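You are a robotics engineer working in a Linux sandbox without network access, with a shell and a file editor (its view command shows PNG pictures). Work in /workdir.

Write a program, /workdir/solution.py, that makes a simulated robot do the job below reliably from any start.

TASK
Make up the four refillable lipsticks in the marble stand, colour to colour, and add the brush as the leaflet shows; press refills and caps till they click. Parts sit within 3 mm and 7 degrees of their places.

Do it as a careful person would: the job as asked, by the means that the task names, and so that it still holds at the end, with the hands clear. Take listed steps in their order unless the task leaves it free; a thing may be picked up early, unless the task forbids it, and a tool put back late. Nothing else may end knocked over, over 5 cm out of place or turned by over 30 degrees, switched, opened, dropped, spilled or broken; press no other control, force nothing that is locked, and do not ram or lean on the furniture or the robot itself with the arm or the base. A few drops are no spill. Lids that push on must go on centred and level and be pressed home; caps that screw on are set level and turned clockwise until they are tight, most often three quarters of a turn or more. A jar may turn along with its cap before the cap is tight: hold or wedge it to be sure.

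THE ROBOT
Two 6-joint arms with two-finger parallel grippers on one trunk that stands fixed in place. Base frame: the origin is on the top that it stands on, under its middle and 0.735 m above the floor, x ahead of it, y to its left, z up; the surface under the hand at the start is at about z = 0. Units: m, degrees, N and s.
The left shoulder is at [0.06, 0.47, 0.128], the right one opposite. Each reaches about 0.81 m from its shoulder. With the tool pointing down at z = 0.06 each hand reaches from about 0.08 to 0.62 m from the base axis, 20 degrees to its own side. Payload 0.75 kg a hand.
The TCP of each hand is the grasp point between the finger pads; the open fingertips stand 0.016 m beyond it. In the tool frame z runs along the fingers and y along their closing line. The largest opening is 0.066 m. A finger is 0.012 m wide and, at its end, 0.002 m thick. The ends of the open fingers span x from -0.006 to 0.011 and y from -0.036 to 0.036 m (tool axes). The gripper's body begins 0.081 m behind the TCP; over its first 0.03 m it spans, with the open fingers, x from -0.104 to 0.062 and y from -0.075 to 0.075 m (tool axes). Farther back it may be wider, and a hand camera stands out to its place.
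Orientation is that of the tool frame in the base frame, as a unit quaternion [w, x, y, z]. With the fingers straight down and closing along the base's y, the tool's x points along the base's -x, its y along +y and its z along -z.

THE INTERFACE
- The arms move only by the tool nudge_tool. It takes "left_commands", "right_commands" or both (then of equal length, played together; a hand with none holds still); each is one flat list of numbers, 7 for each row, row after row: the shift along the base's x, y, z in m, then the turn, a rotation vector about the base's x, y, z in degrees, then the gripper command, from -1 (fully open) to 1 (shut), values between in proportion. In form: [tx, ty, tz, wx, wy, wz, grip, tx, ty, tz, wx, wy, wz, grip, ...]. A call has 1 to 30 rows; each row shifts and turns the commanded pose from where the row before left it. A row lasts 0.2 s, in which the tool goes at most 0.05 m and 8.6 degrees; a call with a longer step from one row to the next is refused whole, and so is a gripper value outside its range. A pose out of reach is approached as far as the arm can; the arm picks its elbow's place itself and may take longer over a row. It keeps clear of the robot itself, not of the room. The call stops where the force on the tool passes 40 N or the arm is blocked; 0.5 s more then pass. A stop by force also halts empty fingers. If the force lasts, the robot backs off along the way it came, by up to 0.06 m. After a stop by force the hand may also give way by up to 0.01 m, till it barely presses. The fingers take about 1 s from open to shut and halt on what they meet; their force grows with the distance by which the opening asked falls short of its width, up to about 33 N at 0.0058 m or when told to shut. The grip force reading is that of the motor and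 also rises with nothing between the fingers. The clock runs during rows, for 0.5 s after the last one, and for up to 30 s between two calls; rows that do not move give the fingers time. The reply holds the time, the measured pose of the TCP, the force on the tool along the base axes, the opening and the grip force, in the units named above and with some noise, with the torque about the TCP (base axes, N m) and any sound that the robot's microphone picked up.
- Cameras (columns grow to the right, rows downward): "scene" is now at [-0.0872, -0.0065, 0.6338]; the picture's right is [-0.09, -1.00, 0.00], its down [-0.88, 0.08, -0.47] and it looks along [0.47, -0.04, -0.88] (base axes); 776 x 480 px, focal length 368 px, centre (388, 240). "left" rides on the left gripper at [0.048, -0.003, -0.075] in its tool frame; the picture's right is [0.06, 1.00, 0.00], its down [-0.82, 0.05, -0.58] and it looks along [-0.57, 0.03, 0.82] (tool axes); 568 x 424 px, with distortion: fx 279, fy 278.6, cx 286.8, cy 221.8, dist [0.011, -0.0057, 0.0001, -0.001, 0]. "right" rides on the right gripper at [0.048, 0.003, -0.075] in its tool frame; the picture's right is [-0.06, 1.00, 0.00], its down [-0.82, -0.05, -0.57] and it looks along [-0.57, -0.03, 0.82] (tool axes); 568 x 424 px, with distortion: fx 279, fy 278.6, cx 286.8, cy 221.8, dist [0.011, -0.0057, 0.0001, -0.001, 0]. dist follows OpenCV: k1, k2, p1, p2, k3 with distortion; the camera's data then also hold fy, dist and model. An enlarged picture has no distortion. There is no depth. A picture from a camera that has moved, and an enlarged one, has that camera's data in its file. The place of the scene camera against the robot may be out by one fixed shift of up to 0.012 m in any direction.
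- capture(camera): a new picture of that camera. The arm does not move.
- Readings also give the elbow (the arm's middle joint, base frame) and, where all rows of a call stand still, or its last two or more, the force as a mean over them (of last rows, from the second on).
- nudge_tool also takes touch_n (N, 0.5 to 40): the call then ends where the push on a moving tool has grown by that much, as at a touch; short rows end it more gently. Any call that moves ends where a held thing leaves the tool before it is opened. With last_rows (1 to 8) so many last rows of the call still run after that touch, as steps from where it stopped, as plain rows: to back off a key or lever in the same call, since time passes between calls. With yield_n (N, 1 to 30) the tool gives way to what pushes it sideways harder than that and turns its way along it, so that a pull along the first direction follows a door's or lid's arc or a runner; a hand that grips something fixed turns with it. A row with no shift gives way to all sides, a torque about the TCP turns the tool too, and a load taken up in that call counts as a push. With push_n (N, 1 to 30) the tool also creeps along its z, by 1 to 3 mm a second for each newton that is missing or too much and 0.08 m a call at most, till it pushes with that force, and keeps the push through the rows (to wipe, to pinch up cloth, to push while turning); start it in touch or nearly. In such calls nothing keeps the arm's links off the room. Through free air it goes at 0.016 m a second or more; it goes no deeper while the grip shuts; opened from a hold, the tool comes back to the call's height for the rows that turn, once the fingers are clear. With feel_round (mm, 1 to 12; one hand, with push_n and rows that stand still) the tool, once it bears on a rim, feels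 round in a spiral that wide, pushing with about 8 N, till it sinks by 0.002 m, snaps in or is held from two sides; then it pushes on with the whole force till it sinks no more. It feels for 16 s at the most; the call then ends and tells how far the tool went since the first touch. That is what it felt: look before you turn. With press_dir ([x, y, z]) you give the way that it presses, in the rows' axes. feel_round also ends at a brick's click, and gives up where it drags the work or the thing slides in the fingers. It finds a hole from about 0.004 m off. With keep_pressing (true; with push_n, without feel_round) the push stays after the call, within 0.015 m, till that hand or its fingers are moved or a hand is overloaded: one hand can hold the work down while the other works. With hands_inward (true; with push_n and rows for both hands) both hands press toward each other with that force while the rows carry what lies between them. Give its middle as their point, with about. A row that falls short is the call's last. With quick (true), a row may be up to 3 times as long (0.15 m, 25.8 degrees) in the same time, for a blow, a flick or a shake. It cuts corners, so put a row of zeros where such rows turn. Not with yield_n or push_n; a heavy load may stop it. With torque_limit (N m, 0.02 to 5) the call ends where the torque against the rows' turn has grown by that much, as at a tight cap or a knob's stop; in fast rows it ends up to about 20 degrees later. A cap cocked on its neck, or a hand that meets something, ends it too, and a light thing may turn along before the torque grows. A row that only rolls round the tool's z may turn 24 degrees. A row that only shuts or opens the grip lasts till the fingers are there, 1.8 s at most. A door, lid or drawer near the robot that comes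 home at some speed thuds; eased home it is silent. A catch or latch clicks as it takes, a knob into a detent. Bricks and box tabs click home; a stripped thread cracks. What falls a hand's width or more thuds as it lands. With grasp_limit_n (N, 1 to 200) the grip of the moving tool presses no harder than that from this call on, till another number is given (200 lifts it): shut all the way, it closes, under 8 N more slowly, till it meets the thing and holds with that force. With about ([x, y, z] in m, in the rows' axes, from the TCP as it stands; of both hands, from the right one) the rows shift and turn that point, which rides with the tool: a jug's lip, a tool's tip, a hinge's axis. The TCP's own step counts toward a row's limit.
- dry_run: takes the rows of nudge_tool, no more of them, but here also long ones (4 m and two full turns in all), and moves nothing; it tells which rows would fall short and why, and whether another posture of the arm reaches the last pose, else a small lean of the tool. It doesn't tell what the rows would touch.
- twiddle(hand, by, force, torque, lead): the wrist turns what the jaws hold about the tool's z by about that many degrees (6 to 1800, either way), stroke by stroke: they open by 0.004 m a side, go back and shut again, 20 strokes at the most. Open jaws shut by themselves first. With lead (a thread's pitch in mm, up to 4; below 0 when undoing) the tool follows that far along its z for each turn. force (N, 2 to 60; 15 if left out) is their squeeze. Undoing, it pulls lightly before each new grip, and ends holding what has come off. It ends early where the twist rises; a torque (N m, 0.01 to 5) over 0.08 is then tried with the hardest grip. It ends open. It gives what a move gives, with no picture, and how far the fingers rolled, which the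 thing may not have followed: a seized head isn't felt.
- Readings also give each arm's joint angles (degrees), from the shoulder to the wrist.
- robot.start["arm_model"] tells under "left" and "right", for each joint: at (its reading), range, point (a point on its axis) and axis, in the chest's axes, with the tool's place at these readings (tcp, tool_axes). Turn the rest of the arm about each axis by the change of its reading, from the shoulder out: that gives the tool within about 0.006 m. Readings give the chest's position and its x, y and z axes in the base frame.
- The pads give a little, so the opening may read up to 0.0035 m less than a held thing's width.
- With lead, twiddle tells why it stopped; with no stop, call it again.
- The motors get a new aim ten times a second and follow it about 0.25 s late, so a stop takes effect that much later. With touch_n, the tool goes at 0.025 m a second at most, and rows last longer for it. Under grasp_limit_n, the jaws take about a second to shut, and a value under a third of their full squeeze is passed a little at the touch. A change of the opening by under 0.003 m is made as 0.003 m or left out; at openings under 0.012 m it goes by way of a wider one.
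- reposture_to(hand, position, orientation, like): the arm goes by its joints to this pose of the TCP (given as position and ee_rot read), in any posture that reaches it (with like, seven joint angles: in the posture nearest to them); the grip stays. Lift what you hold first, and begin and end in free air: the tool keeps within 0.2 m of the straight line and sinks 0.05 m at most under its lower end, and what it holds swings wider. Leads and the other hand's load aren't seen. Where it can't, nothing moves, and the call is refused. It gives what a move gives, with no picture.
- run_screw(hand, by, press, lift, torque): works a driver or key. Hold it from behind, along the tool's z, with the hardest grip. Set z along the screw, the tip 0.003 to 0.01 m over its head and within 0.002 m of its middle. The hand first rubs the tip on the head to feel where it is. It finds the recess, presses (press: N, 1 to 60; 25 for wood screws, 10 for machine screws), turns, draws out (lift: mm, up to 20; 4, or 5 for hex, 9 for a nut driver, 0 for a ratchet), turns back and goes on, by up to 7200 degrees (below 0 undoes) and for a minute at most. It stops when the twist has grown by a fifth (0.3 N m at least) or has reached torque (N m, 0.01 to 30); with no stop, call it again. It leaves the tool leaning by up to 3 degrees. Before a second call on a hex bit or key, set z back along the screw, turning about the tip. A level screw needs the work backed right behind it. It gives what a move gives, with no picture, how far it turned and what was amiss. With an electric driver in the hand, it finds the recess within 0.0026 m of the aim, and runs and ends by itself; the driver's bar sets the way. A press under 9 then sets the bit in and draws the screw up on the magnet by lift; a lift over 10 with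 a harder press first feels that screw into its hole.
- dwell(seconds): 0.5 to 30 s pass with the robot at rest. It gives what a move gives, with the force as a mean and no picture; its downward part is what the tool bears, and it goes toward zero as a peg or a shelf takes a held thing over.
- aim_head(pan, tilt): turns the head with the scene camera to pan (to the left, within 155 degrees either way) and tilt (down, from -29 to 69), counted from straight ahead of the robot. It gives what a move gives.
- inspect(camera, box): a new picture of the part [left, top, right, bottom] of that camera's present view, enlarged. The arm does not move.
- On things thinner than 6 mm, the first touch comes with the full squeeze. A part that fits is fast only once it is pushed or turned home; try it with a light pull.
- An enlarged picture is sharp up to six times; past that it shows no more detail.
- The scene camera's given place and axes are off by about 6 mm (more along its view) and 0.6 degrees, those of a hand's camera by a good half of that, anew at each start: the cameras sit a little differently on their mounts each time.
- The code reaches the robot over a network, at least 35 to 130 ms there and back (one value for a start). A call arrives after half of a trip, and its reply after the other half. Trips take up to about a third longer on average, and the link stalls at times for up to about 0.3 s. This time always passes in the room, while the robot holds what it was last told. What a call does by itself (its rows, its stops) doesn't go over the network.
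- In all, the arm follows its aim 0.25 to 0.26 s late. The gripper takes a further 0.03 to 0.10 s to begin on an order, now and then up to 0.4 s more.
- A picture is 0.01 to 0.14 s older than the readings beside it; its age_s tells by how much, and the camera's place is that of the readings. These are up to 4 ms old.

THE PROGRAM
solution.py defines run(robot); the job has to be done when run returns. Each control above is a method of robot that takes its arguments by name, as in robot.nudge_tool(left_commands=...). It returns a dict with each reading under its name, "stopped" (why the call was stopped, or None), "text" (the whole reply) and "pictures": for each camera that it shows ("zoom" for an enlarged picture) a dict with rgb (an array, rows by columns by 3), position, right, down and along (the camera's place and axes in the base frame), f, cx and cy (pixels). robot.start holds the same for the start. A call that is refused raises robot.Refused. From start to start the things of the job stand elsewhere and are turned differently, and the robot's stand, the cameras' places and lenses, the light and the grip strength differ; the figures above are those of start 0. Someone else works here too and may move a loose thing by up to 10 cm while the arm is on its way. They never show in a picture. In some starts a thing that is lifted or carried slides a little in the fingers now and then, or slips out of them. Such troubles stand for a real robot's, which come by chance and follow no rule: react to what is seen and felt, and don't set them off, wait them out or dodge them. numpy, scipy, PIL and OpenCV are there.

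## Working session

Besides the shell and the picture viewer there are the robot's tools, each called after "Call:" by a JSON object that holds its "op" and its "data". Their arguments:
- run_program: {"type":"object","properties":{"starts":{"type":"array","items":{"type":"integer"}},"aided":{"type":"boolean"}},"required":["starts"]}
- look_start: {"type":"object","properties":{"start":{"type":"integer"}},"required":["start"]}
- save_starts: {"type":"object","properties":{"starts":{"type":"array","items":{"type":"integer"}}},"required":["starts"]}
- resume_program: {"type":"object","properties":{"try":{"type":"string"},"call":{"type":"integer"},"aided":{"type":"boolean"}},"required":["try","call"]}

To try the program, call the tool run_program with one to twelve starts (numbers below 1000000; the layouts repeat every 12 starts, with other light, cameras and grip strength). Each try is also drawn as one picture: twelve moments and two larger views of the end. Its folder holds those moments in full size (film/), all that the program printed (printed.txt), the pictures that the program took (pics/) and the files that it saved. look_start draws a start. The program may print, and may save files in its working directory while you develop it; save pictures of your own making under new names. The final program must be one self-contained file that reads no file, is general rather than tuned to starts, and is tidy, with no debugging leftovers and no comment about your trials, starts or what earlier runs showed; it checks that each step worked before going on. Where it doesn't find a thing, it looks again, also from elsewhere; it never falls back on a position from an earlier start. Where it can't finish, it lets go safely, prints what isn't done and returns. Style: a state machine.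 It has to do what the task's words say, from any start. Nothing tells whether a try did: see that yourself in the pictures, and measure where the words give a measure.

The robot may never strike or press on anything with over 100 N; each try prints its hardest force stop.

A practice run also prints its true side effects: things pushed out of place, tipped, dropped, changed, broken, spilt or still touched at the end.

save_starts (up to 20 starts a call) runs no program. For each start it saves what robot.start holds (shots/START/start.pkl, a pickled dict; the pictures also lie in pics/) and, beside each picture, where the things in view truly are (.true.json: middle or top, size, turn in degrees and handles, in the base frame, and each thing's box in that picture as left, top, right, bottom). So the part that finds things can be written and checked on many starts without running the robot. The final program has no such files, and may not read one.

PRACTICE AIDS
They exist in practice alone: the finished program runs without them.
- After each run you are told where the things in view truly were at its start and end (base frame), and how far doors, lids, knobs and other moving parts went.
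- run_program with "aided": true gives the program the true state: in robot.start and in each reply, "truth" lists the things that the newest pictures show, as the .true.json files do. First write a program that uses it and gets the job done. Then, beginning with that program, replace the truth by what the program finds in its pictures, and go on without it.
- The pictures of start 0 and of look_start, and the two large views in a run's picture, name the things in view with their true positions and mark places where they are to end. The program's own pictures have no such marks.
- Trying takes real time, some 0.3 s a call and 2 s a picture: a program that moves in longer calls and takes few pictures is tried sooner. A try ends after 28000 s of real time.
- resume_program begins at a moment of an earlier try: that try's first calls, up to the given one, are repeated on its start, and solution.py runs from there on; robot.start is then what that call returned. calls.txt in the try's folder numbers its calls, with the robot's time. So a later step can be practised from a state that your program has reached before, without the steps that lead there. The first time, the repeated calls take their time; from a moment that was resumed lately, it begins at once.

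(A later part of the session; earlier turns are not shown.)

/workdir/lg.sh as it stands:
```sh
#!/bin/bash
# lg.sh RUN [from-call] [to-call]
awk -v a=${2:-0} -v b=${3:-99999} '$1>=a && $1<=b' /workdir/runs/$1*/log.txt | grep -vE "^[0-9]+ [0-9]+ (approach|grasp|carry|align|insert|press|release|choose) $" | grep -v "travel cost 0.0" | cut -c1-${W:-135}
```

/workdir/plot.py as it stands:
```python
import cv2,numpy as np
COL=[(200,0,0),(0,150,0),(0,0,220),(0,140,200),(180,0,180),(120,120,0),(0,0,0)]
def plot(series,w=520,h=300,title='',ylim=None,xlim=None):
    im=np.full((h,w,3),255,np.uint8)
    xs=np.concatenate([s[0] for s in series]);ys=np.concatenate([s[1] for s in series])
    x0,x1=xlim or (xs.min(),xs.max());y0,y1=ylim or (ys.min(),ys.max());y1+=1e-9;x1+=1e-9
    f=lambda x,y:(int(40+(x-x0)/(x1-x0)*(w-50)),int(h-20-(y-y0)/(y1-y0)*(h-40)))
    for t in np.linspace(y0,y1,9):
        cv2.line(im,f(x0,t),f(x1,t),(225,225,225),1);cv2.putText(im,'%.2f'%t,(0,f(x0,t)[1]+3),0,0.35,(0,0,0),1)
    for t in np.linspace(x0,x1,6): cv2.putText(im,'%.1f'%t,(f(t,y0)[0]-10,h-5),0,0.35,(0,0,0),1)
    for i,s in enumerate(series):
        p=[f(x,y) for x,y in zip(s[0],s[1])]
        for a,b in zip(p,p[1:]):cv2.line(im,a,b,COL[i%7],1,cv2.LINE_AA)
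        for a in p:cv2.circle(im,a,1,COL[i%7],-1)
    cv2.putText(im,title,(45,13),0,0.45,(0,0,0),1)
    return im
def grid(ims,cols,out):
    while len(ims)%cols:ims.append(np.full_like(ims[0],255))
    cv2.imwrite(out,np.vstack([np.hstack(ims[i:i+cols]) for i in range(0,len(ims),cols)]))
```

```bash
cd /workdir && for s in 0 3 9; do echo "== $s"; N=$(grep "plan brush" runs/018_start$s/log.txt | head -1 | cut -d' ' -f1); W=130 ./lg.sh 018_start$s $N | grep -v "check .* cap" | grep -vE "(lower|aim|feel|survey|recover|examine) $"; done
```

```text
== 0
433 588 stand 0.99
433 588 plan brush cost 2.53 right lean 55
439 600 part 0.79 [4.6 6.3 -5.8 0.2 -0.0 0.5]
441 602 part 0.76 [-0.1 -5.2 -0.7 -3.1 0.5 -0.5]
445 607 at [-0.8 -0.4 1.1 0.1 -0.1 0.1]
446 609 shut 8.6 33.1
449 613 held 0.89 [1.8 -0.3 -3.0 0.1 2.0 0.1]
449 613 use cost 0.08 True
451 621 over [96.5 -15.2 134.3 -64.0 40.7 -87.6]
452 621 held 0.86 [2.2 -0.5 4.0 0.2 2.7 0.2]
452 621 stand 0.78
452 621 foot [2.3 -0.9 80.2] [8.8 2.8 80.9] tilt 3.0
455 625 held 0.89 [-0.1 -0.1 -0.4 0.0 -0.1 0.0]
455 625 stand 0.97
455 625 foot [0.4 0.5 7.0] [-0.5 1.5 6.6] tilt 0.7
456 626 corrected [-0.9 0.6 4.5]
457 627 corrected [-0.0 -0.2 3.8]
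458 628 push [0.4 0.4 2.7] [-0.9 0.7 0.8] 0.0 lag 0.6 False
459 630 push [1.0 -0.1 0.9] [0.2 1.4 1.1] 0.3 lag 0.4 False
460 631 corrected [0.4 -1.6 3.4]
461 632 corrected [0.4 0.4 3.6]
462 633 push [0.4 1.1 2.6] [0.2 0.1 2.0] 1.2 lag 0.6 False
463 634 corrected [-0.6 -0.1 4.3]
464 635 push [-0.5 0.3 2.1] [-0.2 0.0 2.8] 2.0 lag 0.1 False
465 636 push [0.2 1.4 -1.7] [-1.2 0.0 6.0] 5.2 lag 2.3 False
466 637 push [2.5 3.3 -2.2] [1.4 1.6 10.3] 9.5 lag 7.7 False
466 637 BLOCKED 
468 ! None ['the right tool went since the first touch: [-0.002, -0.0055, -0.0033]']
468 656 felt [-0.0 2.2 -5.7] [4.1 -1.0 10.0]
469 658 push [1.0 6.4 -7.0] [2.7 -0.9 20.5] 19.7 lag 4.5 False
469 658 BLOCKED 
469 658 back_out 
472 661 held 0.78 [6.2 -0.5 -1.4 0.2 2.9 0.2]
472 661 stand 0.98
472 661 foot [-5.7 -1.6 -2.7] [-4.0 -0.1 4.3] tilt 4.4
475 665 held 0.85 [-0.2 0.6 0.0 -0.2 -0.1 -0.2]
475 665 stand 0.99
475 665 foot [-0.4 -0.9 6.0] [0.3 -1.2 6.1] tilt 1.0
476 666 corrected [0.9 0.1 5.2]
477 668 push [1.2 0.2 1.3] [-0.1 1.0 2.0] 0.4 lag 0.0 False
478 668 corrected [-0.2 -0.0 4.4]
479 670 push [-0.6 0.4 2.1] [-0.4 0.3 1.1] 0.0 lag 0.1 False
480 671 push [-0.2 2.5 0.1] [0.2 -0.5 6.8] 5.7 lag 4.0 False
481 672 push [1.6 4.3 -0.4] [1.8 -1.1 13.9] 12.8 lag 9.4 False
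481 672 BLOCKED 
483 ! None ['the right tool went since the first touch: [-0.0015, -0.0021, -0.0044]']
483 691 felt [-0.6 5.9 -4.4] [1.8 -3.0 7.9]
484 692 push [-0.1 8.7 -4.9] [3.2 -4.6 19.4] 18.3 lag 5.4 False
484 692 BLOCKED 
484 692 back_out 
487 696 held 0.86 [0.8 0.2 -6.2 -0.4 -4.9 -0.5]
487 696 stand 1.00
487 696 foot [-4.7 4.2 2.1] [-7.4 0.2 7.0] tilt 3.7
490 699 held 0.92 [-0.5 0.4 -0.6 -0.1 -0.5 -0.2]
490 699 stand 0.95
490 699 foot [0.4 0.5 6.6] [0.1 1.1 5.4] tilt 1.8
491 700 corrected [0.4 -0.8 4.4]
492 702 push [0.4 -1.1 1.9] [-0.2 0.8 2.3] 0.0 lag 0.0 False
493 703 corrected [0.0 -0.4 3.3]
494 704 push [-0.0 2.4 3.3] [-0.9 -2.4 2.0] 0.0 lag 1.5 False
495 705 corrected [-0.1 -0.7 4.6]
496 706 push [0.1 -1.4 1.3] [0.8 1.2 2.3] 0.3 lag 0.0 False
497 707 corrected [-0.3 -0.7 3.0]
498 708 push [-0.9 0.5 1.7] [-1.1 -2.9 0.2] 0.0 lag 0.2 False
499 709 push [-0.5 1.1 -2.8] [-0.5 1.1 3.6] 3.4 lag 1.7 False
500 710 push [0.9 0.2 -8.8] [0.2 2.6 1.3] 1.1 lag 1.7 False
501 712 push [1.1 0.2 -15.3] [-0.1 1.8 3.0] 2.8 lag 1.2 False
502 713 push [0.9 0.2 -18.2] [-0.6 1.8 1.7] 1.5 lag 1.3 False
503 714 push [0.5 0.7 -21.1] [-0.5 0.7 2.1] 1.9 lag 1.4 False
504 715 push [1.5 1.0 -21.9] [-0.4 -0.4 6.7] 6.5 lag 3.6 False
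504 715 pressed brush 6.5 False
505 717 ease [1.8 0.8 -21.8] [0.4 2.1 -0.7]
508 720 stand 1.00
508 720 check brush 0.92 [3.3 4.0 -2.0 1.1 -0.7 0.0]
512 730 stand 0.84
513 730 check brush 0.71 [1.0 2.6 -0.7 0.4 -1.7 0.0]
513 730 inspect 
519 735 overview [150.8 -15.9 28.5 -98.3]
519 735 check brush 0.81 [2.2 -0.4 -0.7 0.3 -0.9 0.0]
519 735 finish 
== 3
441 632 stand 1.00
441 632 plan brush cost 2.59 right lean 55
447 645 part 0.73 [7.5 7.1 -5.4 1.0 -0.1 -0.1]
449 647 part 0.76 [-1.1 -5.6 -1.4 -3.2 0.5 -0.5]
451 650 at [-0.0 -0.7 1.0 0.2 0.2 -0.1]
452 652 shut 8.6 32.7
455 656 held 0.94 [0.2 -0.2 -1.9 0.1 1.5 0.1]
455 656 use cost 0.11 True
457 664 over [97.3 -15.3 133.8 -64.0 42.6 -87.5]
458 664 held 0.88 [2.4 -0.3 2.4 0.1 2.2 0.2]
458 664 stand 0.86
458 664 foot [2.6 -1.8 80.8] [4.2 4.1 84.6] tilt 2.5
461 668 held 0.89 [0.4 0.1 0.1 -0.0 0.3 -0.1]
461 668 stand 0.93
461 668 foot [1.0 0.0 6.2] [1.5 1.4 6.3] tilt 0.4
462 669 corrected [-0.2 0.8 4.3]
463 671 push [0.1 -0.2 1.9] [0.9 0.6 0.9] 0.0 lag 0.0 False
464 672 push [1.1 1.1 -1.2] [1.4 1.7 5.5] 4.6 lag 2.8 False
465 673 push [0.0 -1.0 -9.2] [0.8 2.4 2.0] 1.1 lag 0.9 False
466 674 push [-0.2 -0.5 -15.5] [0.8 1.3 2.4] 1.5 lag 0.6 False
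467 675 push [-0.5 -0.3 -19.0] [-0.1 1.0 2.8] 1.9 lag 0.2 False
468 677 push [0.1 0.7 -20.1] [0.6 -1.5 4.9] 4.0 lag 2.0 False
469 678 push [1.5 2.0 -20.4] [-0.2 -2.7 10.1] 9.2 lag 4.6 False
469 678 pressed brush 9.2 False
470 680 ease [1.1 1.1 -20.5] [0.5 2.4 1.6]
473 683 stand 0.99
473 683 check brush 0.88 [2.2 2.5 -1.2 0.6 -0.9 0.0]
473 683 inspect 
481 694 overview [136.4 -6.5 37.8 -87.7]
481 694 check brush 0.82 [1.0 -0.5 -0.8 -0.3 -0.5 -0.0]
481 694 finish 
== 9
435 637 stand 0.96
435 637 plan brush cost 2.74 right lean 55
441 650 part 0.69 [18.2 15.0 -1.9 0.7 -0.0 -0.5]
443 653 part 0.73 [-2.9 -10.2 -2.3 -1.5 0.1 -1.2]
448 659 at [2.1 1.7 2.3 0.5 -0.5 0.5]
449 662 shut 8.6 23.3
452 666 held 0.83 [-1.1 -0.8 -3.0 0.3 -0.5 0.4]
452 666 use cost 0.22 True
455 675 over [91.6 -22.2 139.9 -64.8 31.6 -92.4]
456 675 held 0.87 [2.6 -0.2 1.5 0.1 2.2 0.2]
456 675 stand 0.65
456 675 foot [0.7 0.3 85.3] [-13.6 13.1 95.0] tilt 6.5
459 680 held 0.80 [0.9 -0.1 -0.2 0.0 0.6 0.1]
459 680 stand 0.88
459 680 foot [0.6 -0.2 6.7] [9.6 -3.5 4.3] tilt 6.4
463 684 held 0.87 [0.5 -0.0 0.4 -0.0 0.4 -0.0]
463 684 stand 0.95
463 684 foot [-0.8 0.5 6.5] [-0.5 2.4 6.9] tilt 0.6
464 685 corrected [-0.3 0.3 4.4]
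465 686 push [-0.2 -0.3 1.4] [0.3 0.7 2.4] 0.5 lag 0.0 False
466 688 push [1.2 2.1 -0.6] [-0.5 -0.2 5.6] 3.7 lag 3.9 False
467 689 push [4.2 4.6 -1.6] [0.3 0.0 12.5] 10.6 lag 8.7 False
467 689 BLOCKED 
469 ! None ['the right tool went since the first touch: [-0.001, -0.0014, -0.0045]']
469 708 felt [3.2 5.2 -6.3] [1.2 0.3 9.7]
470 709 push [5.3 7.9 -7.0] [3.6 -1.2 18.4] 16.5 lag 5.1 False
470 709 BLOCKED 
470 709 back_out 
473 713 held 0.90 [1.2 0.1 -8.5 -0.2 -8.9 -0.3]
473 713 stand 0.97
473 713 foot [-1.2 0.8 1.3] [-5.5 -4.2 8.0] tilt 8.1
476 716 held 0.88 [0.1 0.3 0.3 -0.1 0.2 -0.2]
476 716 stand 0.96
476 716 foot [-0.5 -0.2 6.9] [-3.0 2.4 6.3] tilt 0.8
479 719 held 0.92 [-1.1 0.3 -1.7 -0.1 -1.4 -0.2]
479 719 stand 1.00
479 719 foot [-0.5 -1.6 6.1] [-1.1 -5.2 7.6] tilt 2.5
482 722 held 0.89 [0.1 -0.1 0.4 0.0 0.2 0.0]
482 722 stand 0.96
482 722 foot [-0.3 0.5 6.6] [-1.1 1.9 5.7] tilt 0.9
483 723 corrected [0.5 1.6 6.4]
484 724 corrected [-0.6 -2.6 1.3]
485 725 corrected [-1.1 1.8 7.2]
486 726 corrected [-1.1 0.7 3.4]
487 727 corrected [-0.1 0.5 3.2]
488 728 push [-0.1 -0.1 2.1] [-0.2 0.9 2.7] 0.0 lag 0.3 False
489 730 push [2.2 1.8 -0.3] [-0.2 -0.8 7.2] 4.5 lag 3.7 False
490 731 push [3.1 2.9 -0.6] [0.7 -1.8 13.0] 10.3 lag 9.4 False
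490 731 BLOCKED 
492 ! None ['the right tool went since the first touch: [0.0007, -0.002, -0.0036]']
492 750 felt [4.3 3.7 -3.8] [-0.4 6.1 5.5]
493 751 push [5.5 5.9 -4.4] [-0.4 2.9 18.0] 15.3 lag 5.1 False
493 751 BLOCKED 
493 751 back_out 
496 755 held 0.83 [-0.2 -0.9 -9.3 0.7 -9.2 1.3]
496 755 stand 1.00
496 755 foot [4.0 -1.8 4.3] [-2.7 -7.6 7.8] tilt 7.3
498 758 held 0.93 [0.8 0.1 1.6 -0.0 1.4 -0.1]
498 758 stand 0.95
498 758 foot [0.9 -1.0 8.2] [0.5 1.7 7.8] tilt 1.2
499 759 corrected [0.5 -0.7 5.6]
500 760 push [-0.3 0.4 0.9] [0.2 -1.3 3.5] 1.8 lag 0.0 False
501 762 push [-0.1 2.4 2.1] [-1.5 -9.7 29.5] 27.8 lag 6.0 False
501 762 BLOCKED 
503 ! None ['the right tool went since the first touch: [0.0013, -0.0077, -0.0074]']
503 781 felt [-2.1 -7.0 -3.9] [1.3 1.0 6.5]
504 782 push [-1.0 -4.2 -4.7] [0.9 -1.9 19.6] 17.9 lag 5.0 False
504 782 BLOCKED 
504 782 back_out 
507 785 held 0.82 [2.8 1.3 -3.3 -0.6 -0.4 -1.7]
507 785 stand 0.97
507 785 foot [-2.5 -10.4 4.3] [-0.9 -13.3 8.6] tilt 5.4
509 787 held 0.90 [1.4 -0.2 2.4 0.1 2.0 0.2]
509 787 stand 0.96
509 787 foot [-1.1 -0.0 8.4] [-1.3 2.9 8.6] tilt 1.3
512 790 held 0.93 [-0.1 -0.0 -0.1 0.0 -0.1 0.0]
512 790 stand 0.97
512 790 foot [-1.2 0.9 7.0] [-0.8 0.6 7.3] tilt 0.1
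513 792 push [-0.4 0.5 2.5] [0.5 0.6 2.5] 0.0 lag 0.5 False
514 793 push [-2.5 1.6 1.3] [-3.5 -6.3 28.1] 25.6 lag 5.2 False
514 793 BLOCKED 
516 ! stopped in row 3 (right hand): the force on the tool passed its limit at 55 N (the readings are from after the stop); the co
516 803 felt [-4.1 0.6 0.8] [0.6 1.3 0.7]
516 803 back_out 
519 806 held 0.89 [-0.0 -0.2 -2.1 -0.0 -5.6 -0.1]
519 806 stand 0.96
519 806 foot [-4.2 -0.5 8.4] [-5.4 -1.8 9.0] tilt 6.1
521 ! stopped in row 2 (right hand): the force on the tool passed its limit at 65 N (the readings are from after the stop); the co
521 809 UPSET stopped in row 2 (right hand): the force on the tool passed its limit at 65 N (the readings are from after the stop)
521 809 withdraw 
521 809 lay_aside 
522 812 set_down 
525 821 held 1.00 [-2.0 0.4 -5.4 -0.0 -4.6 -0.1]
528 826 push [133.7 111.5 -11.4] [-1.6 -3.7 10.1] 7.1 lag 2.9 False
529 827 push [133.6 111.6 -11.3] [-3.0 -5.9 11.2] 8.2 lag 5.9 False
536 840 resting brush 0.83 [247.9 -58.4 1.3] [-0.5 -0.9 0.0] [-5.5 6.3 -3.7]
536 840 plan brush cost 14.51 right lean 90
540 851 part 0.84 [5.4 -3.8 10.1 3.0 -1.7 -1.4]
542 853 part 0.85 [0.6 -1.6 4.2 3.3 -1.9 -0.1]
544 856 at [0.6 0.7 0.3 0.1 0.1 -0.3]
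545 858 shut 8.6 23.1
548 861 held 0.97 [1.1 -0.2 -4.9 -0.0 -3.9 0.0]
548 861 use cost 11.41 False
548 861 set_down 
550 864 held 0.95 [-0.0 -0.0 0.0 -0.0 -0.0 0.1]
552 868 push [98.5 118.5 -12.3] [0.1 1.2 1.3] 0.0 lag 0.0 False
553 869 push [98.7 119.0 -14.8] [-0.1 -1.5 2.9] 1.6 lag 0.5 False
554 870 push [98.5 119.0 -16.3] [1.4 0.2 3.7] 2.4 lag 2.0 False
555 872 push [98.5 118.9 -17.8] [1.5 -0.9 8.5] 7.2 lag 3.4 False
562 884 resting brush 0.91 [249.3 -62.0 8.2] [0.0 -1.0 -0.0] [-4.2 2.8 3.2]
562 884 plan brush cost 3.99 right lean 55
566 895 part 0.87 [13.4 2.7 2.8 3.0 -0.0 -1.2]
568 897 part 0.89 [0.5 -4.3 3.2 2.3 -0.0 -0.4]
573 904 at [2.5 0.9 3.4 0.3 -0.4 -0.2]
574 905 shut 8.6 22.7
577 908 held 0.94 [1.8 -0.4 -6.1 0.1 -2.4 0.2]
577 908 use cost 0.30 True
580 918 over [91.1 -25.1 141.8 -63.5 33.9 -96.0]
581 918 held 0.95 [-0.4 0.0 0.4 -0.0 -0.3 -0.1]
581 918 stand 0.41
581 918 STAND MOVED [-10.1 12.6 -24.1 3.1 3.6 -0.2]
581 918 foot [1.0 -2.4 90.0] [4.2 -8.5 121.4] tilt 6.3
585 925 held 0.92 [3.6 0.6 0.2 -0.4 0.9 -0.7]
585 925 stand 0.96
585 925 foot [1.9 -0.1 8.4] [3.1 5.5 -19.6] tilt 4.0
589 930 held 0.89 [2.5 -0.7 4.0 0.5 6.0 0.6]
589 930 stand 0.94
589 930 foot [-0.3 -0.7 5.2] [4.7 3.0 5.3] tilt 6.0
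592 933 held 0.87 [-0.1 0.1 -0.0 -0.0 -0.1 -0.0]
592 933 stand 0.91
592 933 foot [0.1 1.3 8.4] [2.8 -0.1 6.7] tilt 0.1
593 935 corrected [1.0 -0.3 3.7]
594 936 corrected [-0.9 0.2 3.8]
595 937 push [-2.2 -1.4 0.8] [1.0 0.3 0.2] 0.0 lag 0.0 False
596 938 corrected [1.8 -0.8 5.0]
597 939 corrected [-0.1 1.2 3.9]
598 940 corrected [-0.9 -0.3 4.1]
599 941 push [-0.4 0.8 2.8] [0.1 1.0 1.8] 1.6 lag 0.8 False
600 943 push [0.2 -1.9 -0.2] [1.0 0.4 0.0] 0.0 lag 0.0 False
601 944 corrected [0.1 -0.4 3.2]
602 945 push [-2.2 1.4 2.6] [-0.2 0.5 2.0] 2.0 lag 0.9 False
603 946 corrected [2.2 -0.9 3.4]
604 947 corrected [1.0 -0.5 4.2]
605 948 push [-0.9 -1.1 1.4] [-0.3 0.8 0.0] 0.0 lag 0.0 False
606 949 corrected [-0.4 0.9 3.7]
607 950 push [-0.7 1.6 2.6] [-0.8 -0.3 1.8] 1.8 lag 0.6 False
608 952 corrected [0.6 -0.4 3.9]
609 953 push [1.6 0.1 1.9] [0.5 0.0 1.7] 1.7 lag 0.0 False
610 954 corrected [0.1 -0.2 4.0]
611 955 push [-0.4 1.1 3.2] [0.4 1.0 1.3] 1.3 lag 1.1 False
612 956 push [-2.8 1.3 0.5] [-1.4 -0.6 0.4] 0.4 lag 0.0 False
613 957 corrected [1.3 -1.8 3.9]
614 958 corrected [0.7 1.2 5.9]
615 960 push [0.1 1.0 0.7] [-1.8 0.7 2.0] 2.0 lag 0.0 False
616 961 push [1.4 2.4 -2.8] [-0.5 1.5 3.3] 3.3 lag 2.4 False
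617 962 push [2.8 1.6 -9.1] [0.8 3.6 2.9] 2.9 lag 2.1 False
618 963 push [2.7 0.4 -16.6] [1.0 4.2 1.7] 1.7 lag 0.7 False
619 964 push [2.7 0.9 -19.1] [0.5 0.9 1.9] 1.9 lag 1.1 False
620 966 push [3.1 0.3 -21.1] [0.5 1.5 2.6] 2.6 lag 2.1 False
621 967 push [3.3 1.1 -21.9] [1.0 0.0 7.3] 7.3 lag 4.2 False
621 967 pressed brush 7.3 False
622 969 ease [3.8 0.7 -21.1] [0.5 -0.1 1.1]
625 972 stand 0.98
625 972 check brush 0.88 [4.1 5.8 -2.0 2.4 -2.0 0.0]
630 985 stand 0.64
631 985 check brush 0.61 [1.0 8.3 -0.9 2.3 1.3 0.0]
631 985 resting brush 0.31 [150.5 -130.9 33.9] [0.9 0.3 0.0] [8.4 -21.2 -35.1]
631 985 examined brush 0.62 [144.8 -103.1 69.6] [-0.0 -0.1 1.0] [2.8 6.6 0.6]
631 985 plan brush cost 0.11 right lean 7
635 998 part 0.65 [3.3 -0.3 -2.6 0.2 -0.4 -2.3]
637 999 part 0.71 [1.9 -0.7 0.7 -0.1 -0.2 -1.2]
639 1003 at [1.3 -0.6 -0.1 -0.1 -0.1 0.2]
640 1004 shut 8.6 22.7
643 1008 held 0.88 [4.0 0.5 3.9 -0.8 4.0 -0.0]
643 1008 use cost 0.11 True
645 1012 over [77.7 0.5 95.7 -1.3 86.0 -35.9]
646 1012 held 0.80 [-0.7 -0.2 2.2 0.1 0.6 0.0]
646 1012 stand 0.60
646 1012 foot [-2.0 -0.2 86.1] [-6.1 -3.8 85.0] tilt 4.0
649 1016 held 0.76 [1.0 -0.4 0.6 0.3 0.8 0.0]
649 1016 stand 0.91
649 1016 foot [0.4 -0.4 7.8] [2.8 -3.3 7.0] tilt 1.4
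651 1019 held 0.87 [-1.7 -0.2 -5.1 0.2 -2.9 0.0]
651 1019 stand 0.84
651 1019 foot [-0.4 -1.3 7.0] [-1.3 1.2 11.8] tilt 2.6
654 1022 held 0.86 [0.0 -0.1 -0.4 0.1 -0.2 0.0]
654 1022 stand 0.86
654 1022 foot [-1.2 1.0 8.0] [-0.7 2.0 8.0] tilt 0.7
655 1023 corrected [1.5 0.5 4.4]
656 1024 corrected [-1.4 -0.5 3.5]
657 1025 corrected [0.6 -1.5 3.6]
658 1026 corrected [-1.2 2.7 4.2]
659 1028 corrected [0.9 0.4 5.0]
660 1029 push [1.0 -0.2 3.6] [0.2 -1.4 1.1] 1.6 lag 1.6 False
661 1030 push [0.7 -0.5 2.9] [-0.4 0.4 1.6] 2.1 lag 2.5 False
662 1031 push [0.3 -1.7 0.7] [0.1 -0.3 1.2] 1.7 lag 1.8 False
663 1032 corrected [-0.1 -2.3 2.9]
664 1033 corrected [0.1 1.7 3.9]
665 1034 corrected [0.3 2.0 4.0]
666 1035 corrected [0.1 -1.1 4.9]
667 1036 push [1.0 -1.7 3.0] [0.6 -0.3 1.6] 2.1 lag 1.0 False
668 1038 corrected [0.4 0.1 3.7]
669 1039 push [-0.2 1.4 2.8] [0.8 0.0 1.5] 2.0 lag 0.8 False
670 1040 corrected [-1.4 -0.8 2.2]
671 1041 corrected [1.1 -2.0 2.5]
672 1042 corrected [-1.5 0.0 3.3]
673 1043 corrected [0.6 0.1 4.8]
674 1044 push [2.2 0.4 3.3] [0.5 -0.1 1.4] 1.9 lag 1.3 False
675 1045 corrected [-0.5 0.2 3.1]
676 1046 push [-1.2 0.4 2.0] [-0.5 0.4 1.2] 1.7 lag 0.4 False
677 1048 push [-1.1 0.3 -3.7] [-0.2 -0.2 2.4] 2.9 lag 0.7 False
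678 1049 push [-1.0 1.3 -8.4] [1.6 1.9 2.1] 2.6 lag 2.0 False
679 1050 push [-1.0 0.4 -13.9] [0.6 1.9 2.3] 2.8 lag 2.5 False
680 1051 push [-0.9 0.2 -18.6] [0.6 2.1 1.7] 2.2 lag 1.9 False
681 1052 push [-1.0 0.3 -21.9] [0.5 1.5 1.4] 1.9 lag 1.6 False
682 1054 push [-0.8 0.6 -23.8] [1.5 0.5 7.8] 8.3 lag 2.7 False
682 1054 pressed brush 8.3 False
683 1056 ease [-0.8 0.6 -23.8] [1.0 -0.2 2.5]
686 1059 stand 0.94
686 1059 check brush 0.67 [-1.1 1.1 -0.8 0.0 1.6 -0.0]
686 1059 inspect 
693 1067 overview [129.8 -24.7 32.7 -80.7]
693 1067 check brush 0.86 [1.8 -0.8 -0.7 0.3 -0.9 0.0]
693 1067 finish 
```

```bash
cd /workdir && cat show.py; cat src/shapes.py
```

```text
from dev import *
run=sys.argv[1];crop=int(sys.argv[2]);want=sys.argv[3:]
ims=[]
for r in recs(run):
    if f"{r['n']}{r['tag'][0]}" in want:
        ims.append(overlay(rec_view(run,r),rec_shape(r),r['T'],crop or None,300 if crop else 520,' '.join(r['text'].split()[0:1]+r['text'].split()[2:5])))
grid(ims,5 if crop else 3,'v/m.png')
# ---------------------------------------------------------------- what the things look like

COLOURS = ("ruby", "coral", "petal", "plum")
GOLD, BLACK, HAIR, NOTHING, OWN, SHEEN = range(4, 10)         # materials; 0 to 3 are the colours
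TINTS = unit([(160, 35, 45), (200, 95, 55), (195, 105, 155), (75, 30, 75), (170, 145, 70), (1, 1, 1),
              (160, 115, 70), (1, 1, 1)])


class Edges:
    """Points on edges with their tangents, and what changes across each: the tint, and the brightness,
    either in a known sense (light) or in any sense (contrast)."""

    def __init__(self, points, tangents, tint=(0, 0, 0), light=0, contrast=0):
        count = len(points)
        self.table = np.c_[points, np.broadcast_to(tangents, (count, 3)), np.broadcast_to(tint, (count, 3)),
                           np.broadcast_to(light, count), np.broadcast_to(contrast, count)]

    @staticmethod
    def join(pieces):
        return np.vstack([piece.table for piece in pieces])


class Turned:
    """A round part. Its outline is given as (radius, height, material of the next stretch), in mm from its foot;
    edges above the height 'exact' are not the same all round and are left out."""

    def __init__(self, outline, colour=None, exact=np.inf):
        table = np.array(outline, float)
        self.r, self.z, self.exact = table[:, 0] * MM, table[:, 1] * MM, exact * MM
        self.material = np.array([colour if m == OWN else m for m in table[:-1, 2]] + [NOTHING], int)
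        self.shown = sorted(set(self.material) - {HAIR, NOTHING})
        self.radius, self.length = self.r.max(), self.z.max()
        self.inward = np.r_[np.diff(self.z) < 0, False]
        self.glossy = (self.material <= GOLD) & (self.r > 11 * MM)
        self.lacquered = self.glossy & (self.material < GOLD)
        self.middle = self.length / 2 * Z
        self.box = np.array(list(itertools.product(*[(-self.radius, self.radius)] * 2, (0, self.length))))
        self.hull = np.array([(r * np.cos(a), r * np.sin(a), z) for r, z in zip(self.r, self.z)
                              for a in np.arange(12) * np.pi / 6])

    def cast(self, eye, rays):
        """Where each ray from the eye meets the part (all in the part's frame): the depth, the outline's stretch
        (-1 for none) and how squarely the ray falls on it."""
        d = rays.reshape(-1, 1, 3)
        r0, z0, dr, dz = self.r[:-1], self.z[:-1], np.diff(self.r), np.diff(self.z)
        dz = np.where(np.abs(dz) < 2e-6, 2e-6, dz)
        slope = dr / dz
        at_eye, rate = r0 + slope * (eye[2] - z0), slope * d[..., 2]
        a = d[..., 0] ** 2 + d[..., 1] ** 2 - rate ** 2
        b = d[..., 0] * eye[0] + d[..., 1] * eye[1] - rate * at_eye
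        root = b * b - a * (eye[0] ** 2 + eye[1] ** 2 - at_eye ** 2)
        depth = np.full(a.shape, np.inf)
        for sign in (-1, 1):
            t = (-b + sign * np.sqrt(np.maximum(root, 0))) / np.where(a == 0, 1e-12, a)
            along = (eye[2] + t * d[..., 2] - z0) / dz
            depth = np.where((root >= 0) & (t > 0) & (along >= 0) & (along <= 1), np.minimum(t, depth), depth)
        first, depth, d = depth.argmin(1), depth.min(1), d[:, 0]
        out = unit(eye[:2] + np.minimum(depth, 1e3)[:, None] * d[:, :2])
        square = np.abs((unit(np.c_[out * dz[first, None], -dr[first]]) * unit(d)).sum(1))
        return [v.reshape(rays.shape[:-1]) for v in (depth, np.where(np.isfinite(depth), first, -1), square)]

    def paint(self, eye, rays):
        """The material that each ray sees. Lacquer seen at a glancing angle shows a sheen instead of its colour."""
        _, stretch, square = self.cast(eye, rays)
        return np.where(self.lacquered[stretch] & (square < 0.5), SHEEN, self.material[stretch])

    def lines(self, eye):
        """Points and tangents on the part's circles and on its flanks as seen from the eye."""
        facing, reach = heading(eye), np.hypot(eye[0], eye[1])
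        turn = facing + np.arange(48) * np.pi / 24
        out, side = np.c_[np.cos(turn), np.sin(turn), 0 * turn], np.c_[-np.sin(turn), np.cos(turn), 0 * turn]
        points = [(r * out + z * Z)[::1 if r > 6 * MM else 2] for r, z in zip(self.r, self.z) if r > MM]
        tangents = [side[::48 // len(circle)] for circle in points]
        for r0, r1, z0, z1 in zip(self.r, self.r[1:], self.z, self.z[1:]):
            if z1 - z0 > 2.5 * MM:
                slope = (r1 - r0) / (z1 - z0)
                spread = np.arccos(np.clip((r0 + slope * (eye[2] - z0)) / max(reach, 1e-6), -1, 1))
                share = np.linspace(0, 1, int((z1 - z0) / (1.8 * MM)) + 3)[1:-1, None]
                for a in (facing - spread, facing + spread):
                    out = np.array([np.cos(a), np.sin(a), 0])
                    run = (r1 - r0) * out + (z1 - z0) * Z
                    points.append(r0 * out + z0 * Z + share * run)
                    tangents.append(np.tile(unit(run), (len(share), 1)))
        return np.vstack(points), np.vstack(tangents)

    def edges(self, eye):
        points, tangents = self.lines(eye)
        rays = points - eye
        across = unit(np.cross(rays, tangents)) * 0.04 * MM
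        depth, stretch, square = self.cast(eye, np.array([rays - across, rays + across]))
        (a, b), sheen = self.material[stretch], self.glossy[stretch] & (square < 0.5)
        crease = (a == b) & (np.abs(square[0] - square[1]) > 0.25) & (sheen[0] != sheen[1])
        mirrored = (self.inward[stretch] & (self.material[stretch] == GOLD) & (square < 0.4)).any(0)
        unhidden = depth.max(0) > 1 - 0.4 * MM / np.linalg.norm(rays, axis=1)
        a, b = np.where(crease & sheen, NOTHING, [a, b])
        outline, dark = (a == NOTHING) | (b == NOTHING), (a == BLACK) * 1.0 - (b == BLACK)
        tint = unit(TINTS[b] - TINTS[a]) * np.where(outline, 0.5, 0.8)[:, None]
        table = Edges(points, tangents, tint, dark, np.where(outline, 0.6, 0.3) * (dark == 0)).table
        self.seen = (a != b) & unhidden & ~mirrored & (points[:, 2] <= self.exact)  #DEV
        return table[(a != b) & unhidden & ~mirrored & (points[:, 2] <= self.exact)]


class Stand:
    """The top of the marble stand: x runs from the ruby socket to the brush's hole, z is up."""

    height, half_size = 26 * MM, np.array([125, 35]) * MM
    sockets = np.array([(-96, 6, 0), (-46, 6, 0), (4, 6, 0), (54, 6, 0), (100, 6, 0)]) * MM
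    labels = sockets[:4] + np.array([0.1, -30.55, 0.1]) * MM
    label_half, label_round = np.array([18.5, 6.65]) * MM, 4.4 * MM
    bores, chamfer, bevel = np.array([12.45] * 4 + [5.45]) * MM, 1.4 * MM, 0.8 * MM
    shown, middle = [0, 1, 2, 3], labels.mean(0)
    box = np.array(list(itertools.product((-120, 78), (-36, -13), (0,)))) * MM

    def paint(self, eye, rays):
        depth = -eye[2] / np.minimum(rays[..., 2], -1e-6)
        spot = eye[:2] + depth[..., None] * rays[..., :2]
        material = np.full(depth.shape, NOTHING)
        for colour, label in enumerate(self.labels):
            beyond = np.maximum(np.abs(spot - label[:2]) - self.label_half + self.label_round, 0)
            material[np.linalg.norm(beyond, axis=-1) < self.label_round] = colour
        return material

    def edges(self, eye):
        pieces = []
        (a, b), r = self.label_half - self.label_round, self.label_round
        along = np.linspace(-a, a, 12)[:, None] * X - (b + r) * Y
        turn = np.array([-65, -40, -15, 0, 0, 15, 40, 65]) * DEG
        corner = np.c_[a + r * np.cos(turn), np.repeat([-b, b], 4) + r * np.sin(turn), 0 * turn]
        for label, tint in zip(self.labels, TINTS):
            for k in (1, -1):
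                pieces.append(Edges(label + k * along, -k * X, -unit(TINTS[NOTHING] - tint), -0.3))
                pieces.append(Edges(label + k * corner, k * np.c_[np.sin(turn), -np.cos(turn), 0 * turn],
                                    -unit(TINTS[NOTHING] - tint), -0.3))
        turn = np.arange(24) * np.pi / 12
        out, side = np.c_[np.cos(turn), np.sin(turn), 0 * turn], np.c_[-np.sin(turn), np.cos(turn), 0 * turn]
        for socket, bore in zip(self.sockets, self.bores):
            pieces.append(Edges(socket + (bore + self.chamfer) * out, side, light=1))
            pieces.append(Edges(socket + bore * out - self.chamfer * Z, side, light=1))
        wood = unit(TINTS[GOLD] - TINTS[NOTHING])
        for k in (1, -1):
            for normal, run, (reach, half) in ((Y, -X, self.half_size[::-1]), (X, Y, self.half_size)):
                if k * normal @ eye < reach:
                    spots = np.arange(4 * MM - half, half - 3 * MM, 4 * MM)[:, None] * run + k * reach * normal
                    pieces.append(Edges(spots - self.bevel * Z, k * run, wood, -0.5))
        return Edges.join(pieces)


class Fingers:
    """The outlines of the two fingertips in the tool's frame, at a given opening."""

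    middle = np.array([3.5, 0, 16]) * MM

    def __init__(self, gap):
        self.gap = gap
        finger = [(x, y + gap / 2 / MM, 16 - s) for s in (0, 8, 16, 26, 40, 60)
                  for x in (-1.5 - 0.36 * s, 3.5 - 0.08 * s, 8.5 + 0.192 * s) for y in (0.1 * s, 1.6 + 0.46 * s)]
        self.wedges = [np.array(finger) * [MM, k * MM, MM] for k in (1, -1)]
        self.hulls = [np.vstack([wedge, np.array([(x, k * (60 + gap / 2 / MM), -44) for x in (-23, 20)]) * MM])
                      for wedge, k in zip(self.wedges, (1, -1))]

    def edges(self, eye=None):
        front, back = np.array([8.5, -0.1, 16]) * MM, np.array([-1.5, -0.1, 16]) * MM
        outer, inner = np.array([0.192, 0.46, -1]), np.array([-0.36, 0.101, -1])
        share = np.linspace(0.05, 1, 16)[:, None]
        points = np.vstack([front + 1.63 * MM * Y + 26 * MM * share * outer,
                            front + share[1:-1] * (back - front), back + 36 * MM * share * inner])
        tangents = np.repeat([-unit(outer), -X, unit(inner)], (16, 14, 16), axis=0)
        return Edges.join(Edges((points + self.gap / 2 * Y) * [1, k, 1], k * tangents * [1, k, 1], light=1)
                          for k in (1, -1))


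OUTLINES = {
    "case": [(0, 0, OWN), (11.5, 0, OWN), (11.9, 0.4, OWN), (11.9, 26.4, GOLD), (11.85, 29.5, GOLD), (11.4, 30, GOLD),
             (10.5, 30, GOLD), (9, 28.4, OWN), (8.8, 28, OWN), (8.8, 14, OWN), (0, 14, OWN)],
    "refill": [(0, 0, OWN), (7.3, 0, OWN), (8.5, 1.2, OWN), (8.5, 15.4, GOLD), (8.5, 40.6, GOLD), (7.55, 42.4, OWN),
               (6.4, 42.4, OWN), (6.4, 49, OWN), (3, 55, OWN), (0, 56, OWN)],
    "cap": [(0, 44, OWN), (9, 44, OWN), (9, 1.4, GOLD), (10.5, 0, GOLD), (11.6, 0, GOLD), (12, 0.4, GOLD),
            (12, 3.9, OWN), (12, 46.1, OWN), (11.1, 47, OWN), (7.55, 47.2, GOLD), (6.25, 47.2, OWN), (0, 47.2, OWN)],
    "brush": [(0, 0, BLACK), (3.8, 0, BLACK), (5, 1.2, BLACK), (5, 87.7, GOLD), (4.8, 87.7, GOLD), (3.85, 110, GOLD),
              (2.3, 110, HAIR), (2.75, 116, HAIR), (0.7, 126, HAIR), (0, 126, HAIR)],
}
STAND = Stand()


def shape_of(kind, colour):
    return Turned(OUTLINES[kind], colour, exact={"refill": 42.5, "brush": 110}.get(kind, np.inf))
```

```bash
cd /workdir && export OMP_NUM_THREADS=1 && cat dev.py && python3 show.py 018_start1 0 480h 493h 504h 504s 518h 450p
```

```text
import pickle,json,glob,os,sys,time
for _f in ('geom','shapes','vision','find','arm','plan','table','job'):
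    if os.path.exists(f'/workdir/src/{_f}.py'): exec(compile(open(f'/workdir/src/{_f}.py').read(),f'src/{_f}.py','exec'))
np.set_printoptions(precision=2,suppress=True,linewidth=200)
U=np.array([MM,MM,MM,DEG,DEG,DEG])
def qR(q): return Rotation.from_quat([q[1],q[2],q[3],q[0]]).as_matrix()
def drawv(view,s=1.5,trace=None,text=''):
    im=cv2.resize(view.rgb[...,::-1],None,fx=s,fy=s,interpolation=cv2.INTER_CUBIC)
    px,w=trace or getattr(view,'trace',([],[]))
    for p,k in zip(px,w):
        cv2.circle(im,tuple(int(v) for v in np.round(np.clip((p+0.5)*s-0.5,-9999,9999)*16)),16,(0,255,0) if k>0.4 else (255,0,255),-1,cv2.LINE_AA,4)
    cv2.putText(im,text,(3,im.shape[0]-6),0,0.5,(0,255,255),1,cv2.LINE_AA)
    return im
from plot import *
def loadpic(f):
    d=json.load(open(f[:-4]+'.json'));d['rgb']=cv2.imread(f)[...,::-1].copy();return d
def truth_of(k):
    tr=json.load(open(f'/workdir/shots/{k%12}/pics/000_scene.true.json'))
    return tr if isinstance(tr,list) else tr['things']
import zlib
def recs(run): 
    return pickle.load(open(glob.glob(f'/workdir/runs/{run}*/recs.pkl')[0],'rb'))
def rec_view(run,r):
    d=glob.glob(f'/workdir/runs/{run}*')[0]
    v=View(loadpic(pic_file(d,r['n'])),r['white'])
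    v.hidden=np.unpackbits(np.frombuffer(zlib.decompress(r['hidden']),np.uint8))[:v.hidden.size].reshape(v.hidden.shape)
    v.ground=r.get('ground',v.ground)
    return v
def rec_shape(r):
    if r['tag']=='stand': return STAND
    n=r['part'].split();return shape_of(n[-1],COLOURS.index(n[0]) if len(n)>1 else 4)
def overlay(v,shape,T,crop=None,size=300,text='',dots=True):
    t=shape.edges(inv(T)[:3,3]);p=apply(T,t[:,:3]);px=v.project(p[v.shows(p)])
    im=np.clip(v.rgb[...,::-1].astype(float)*1.0,0,255).astype(np.uint8)
    if crop:
        m=v.project(apply(T,shape.middle));s=size/crop;M=np.array([[s,0,size/2-m[0]*s],[0,s,size/2-m[1]*s]]);sz=(size,size)
    else: s=size/568;M=np.array([[s,0,0],[0,s,0]]);sz=(size,int(424*s))
    im=cv2.warpAffine(im,M,sz,flags=cv2.INTER_CUBIC)
    for q in px*s+M[:,2]:
        if dots: cv2.circle(im,tuple(int(x) for x in np.round(q*16)),12,(0,255,0),-1,cv2.LINE_AA,4)
    cv2.putText(im,text,(3,im.shape[0]-6),0,0.45,(0,255,255),1,cv2.LINE_AA);return im
def pic_file(d,n):
    calls=[l.split() for l in open(d+'/calls.txt')]
    k=sum(1 for c in calls if c[-1]=='inspect' and int(c[0])<=n)
    return sorted(glob.glob(d+'/pics/*_zoom.png'),key=lambda f:int(os.path.basename(f).split('_')[0]))[k-1]
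```

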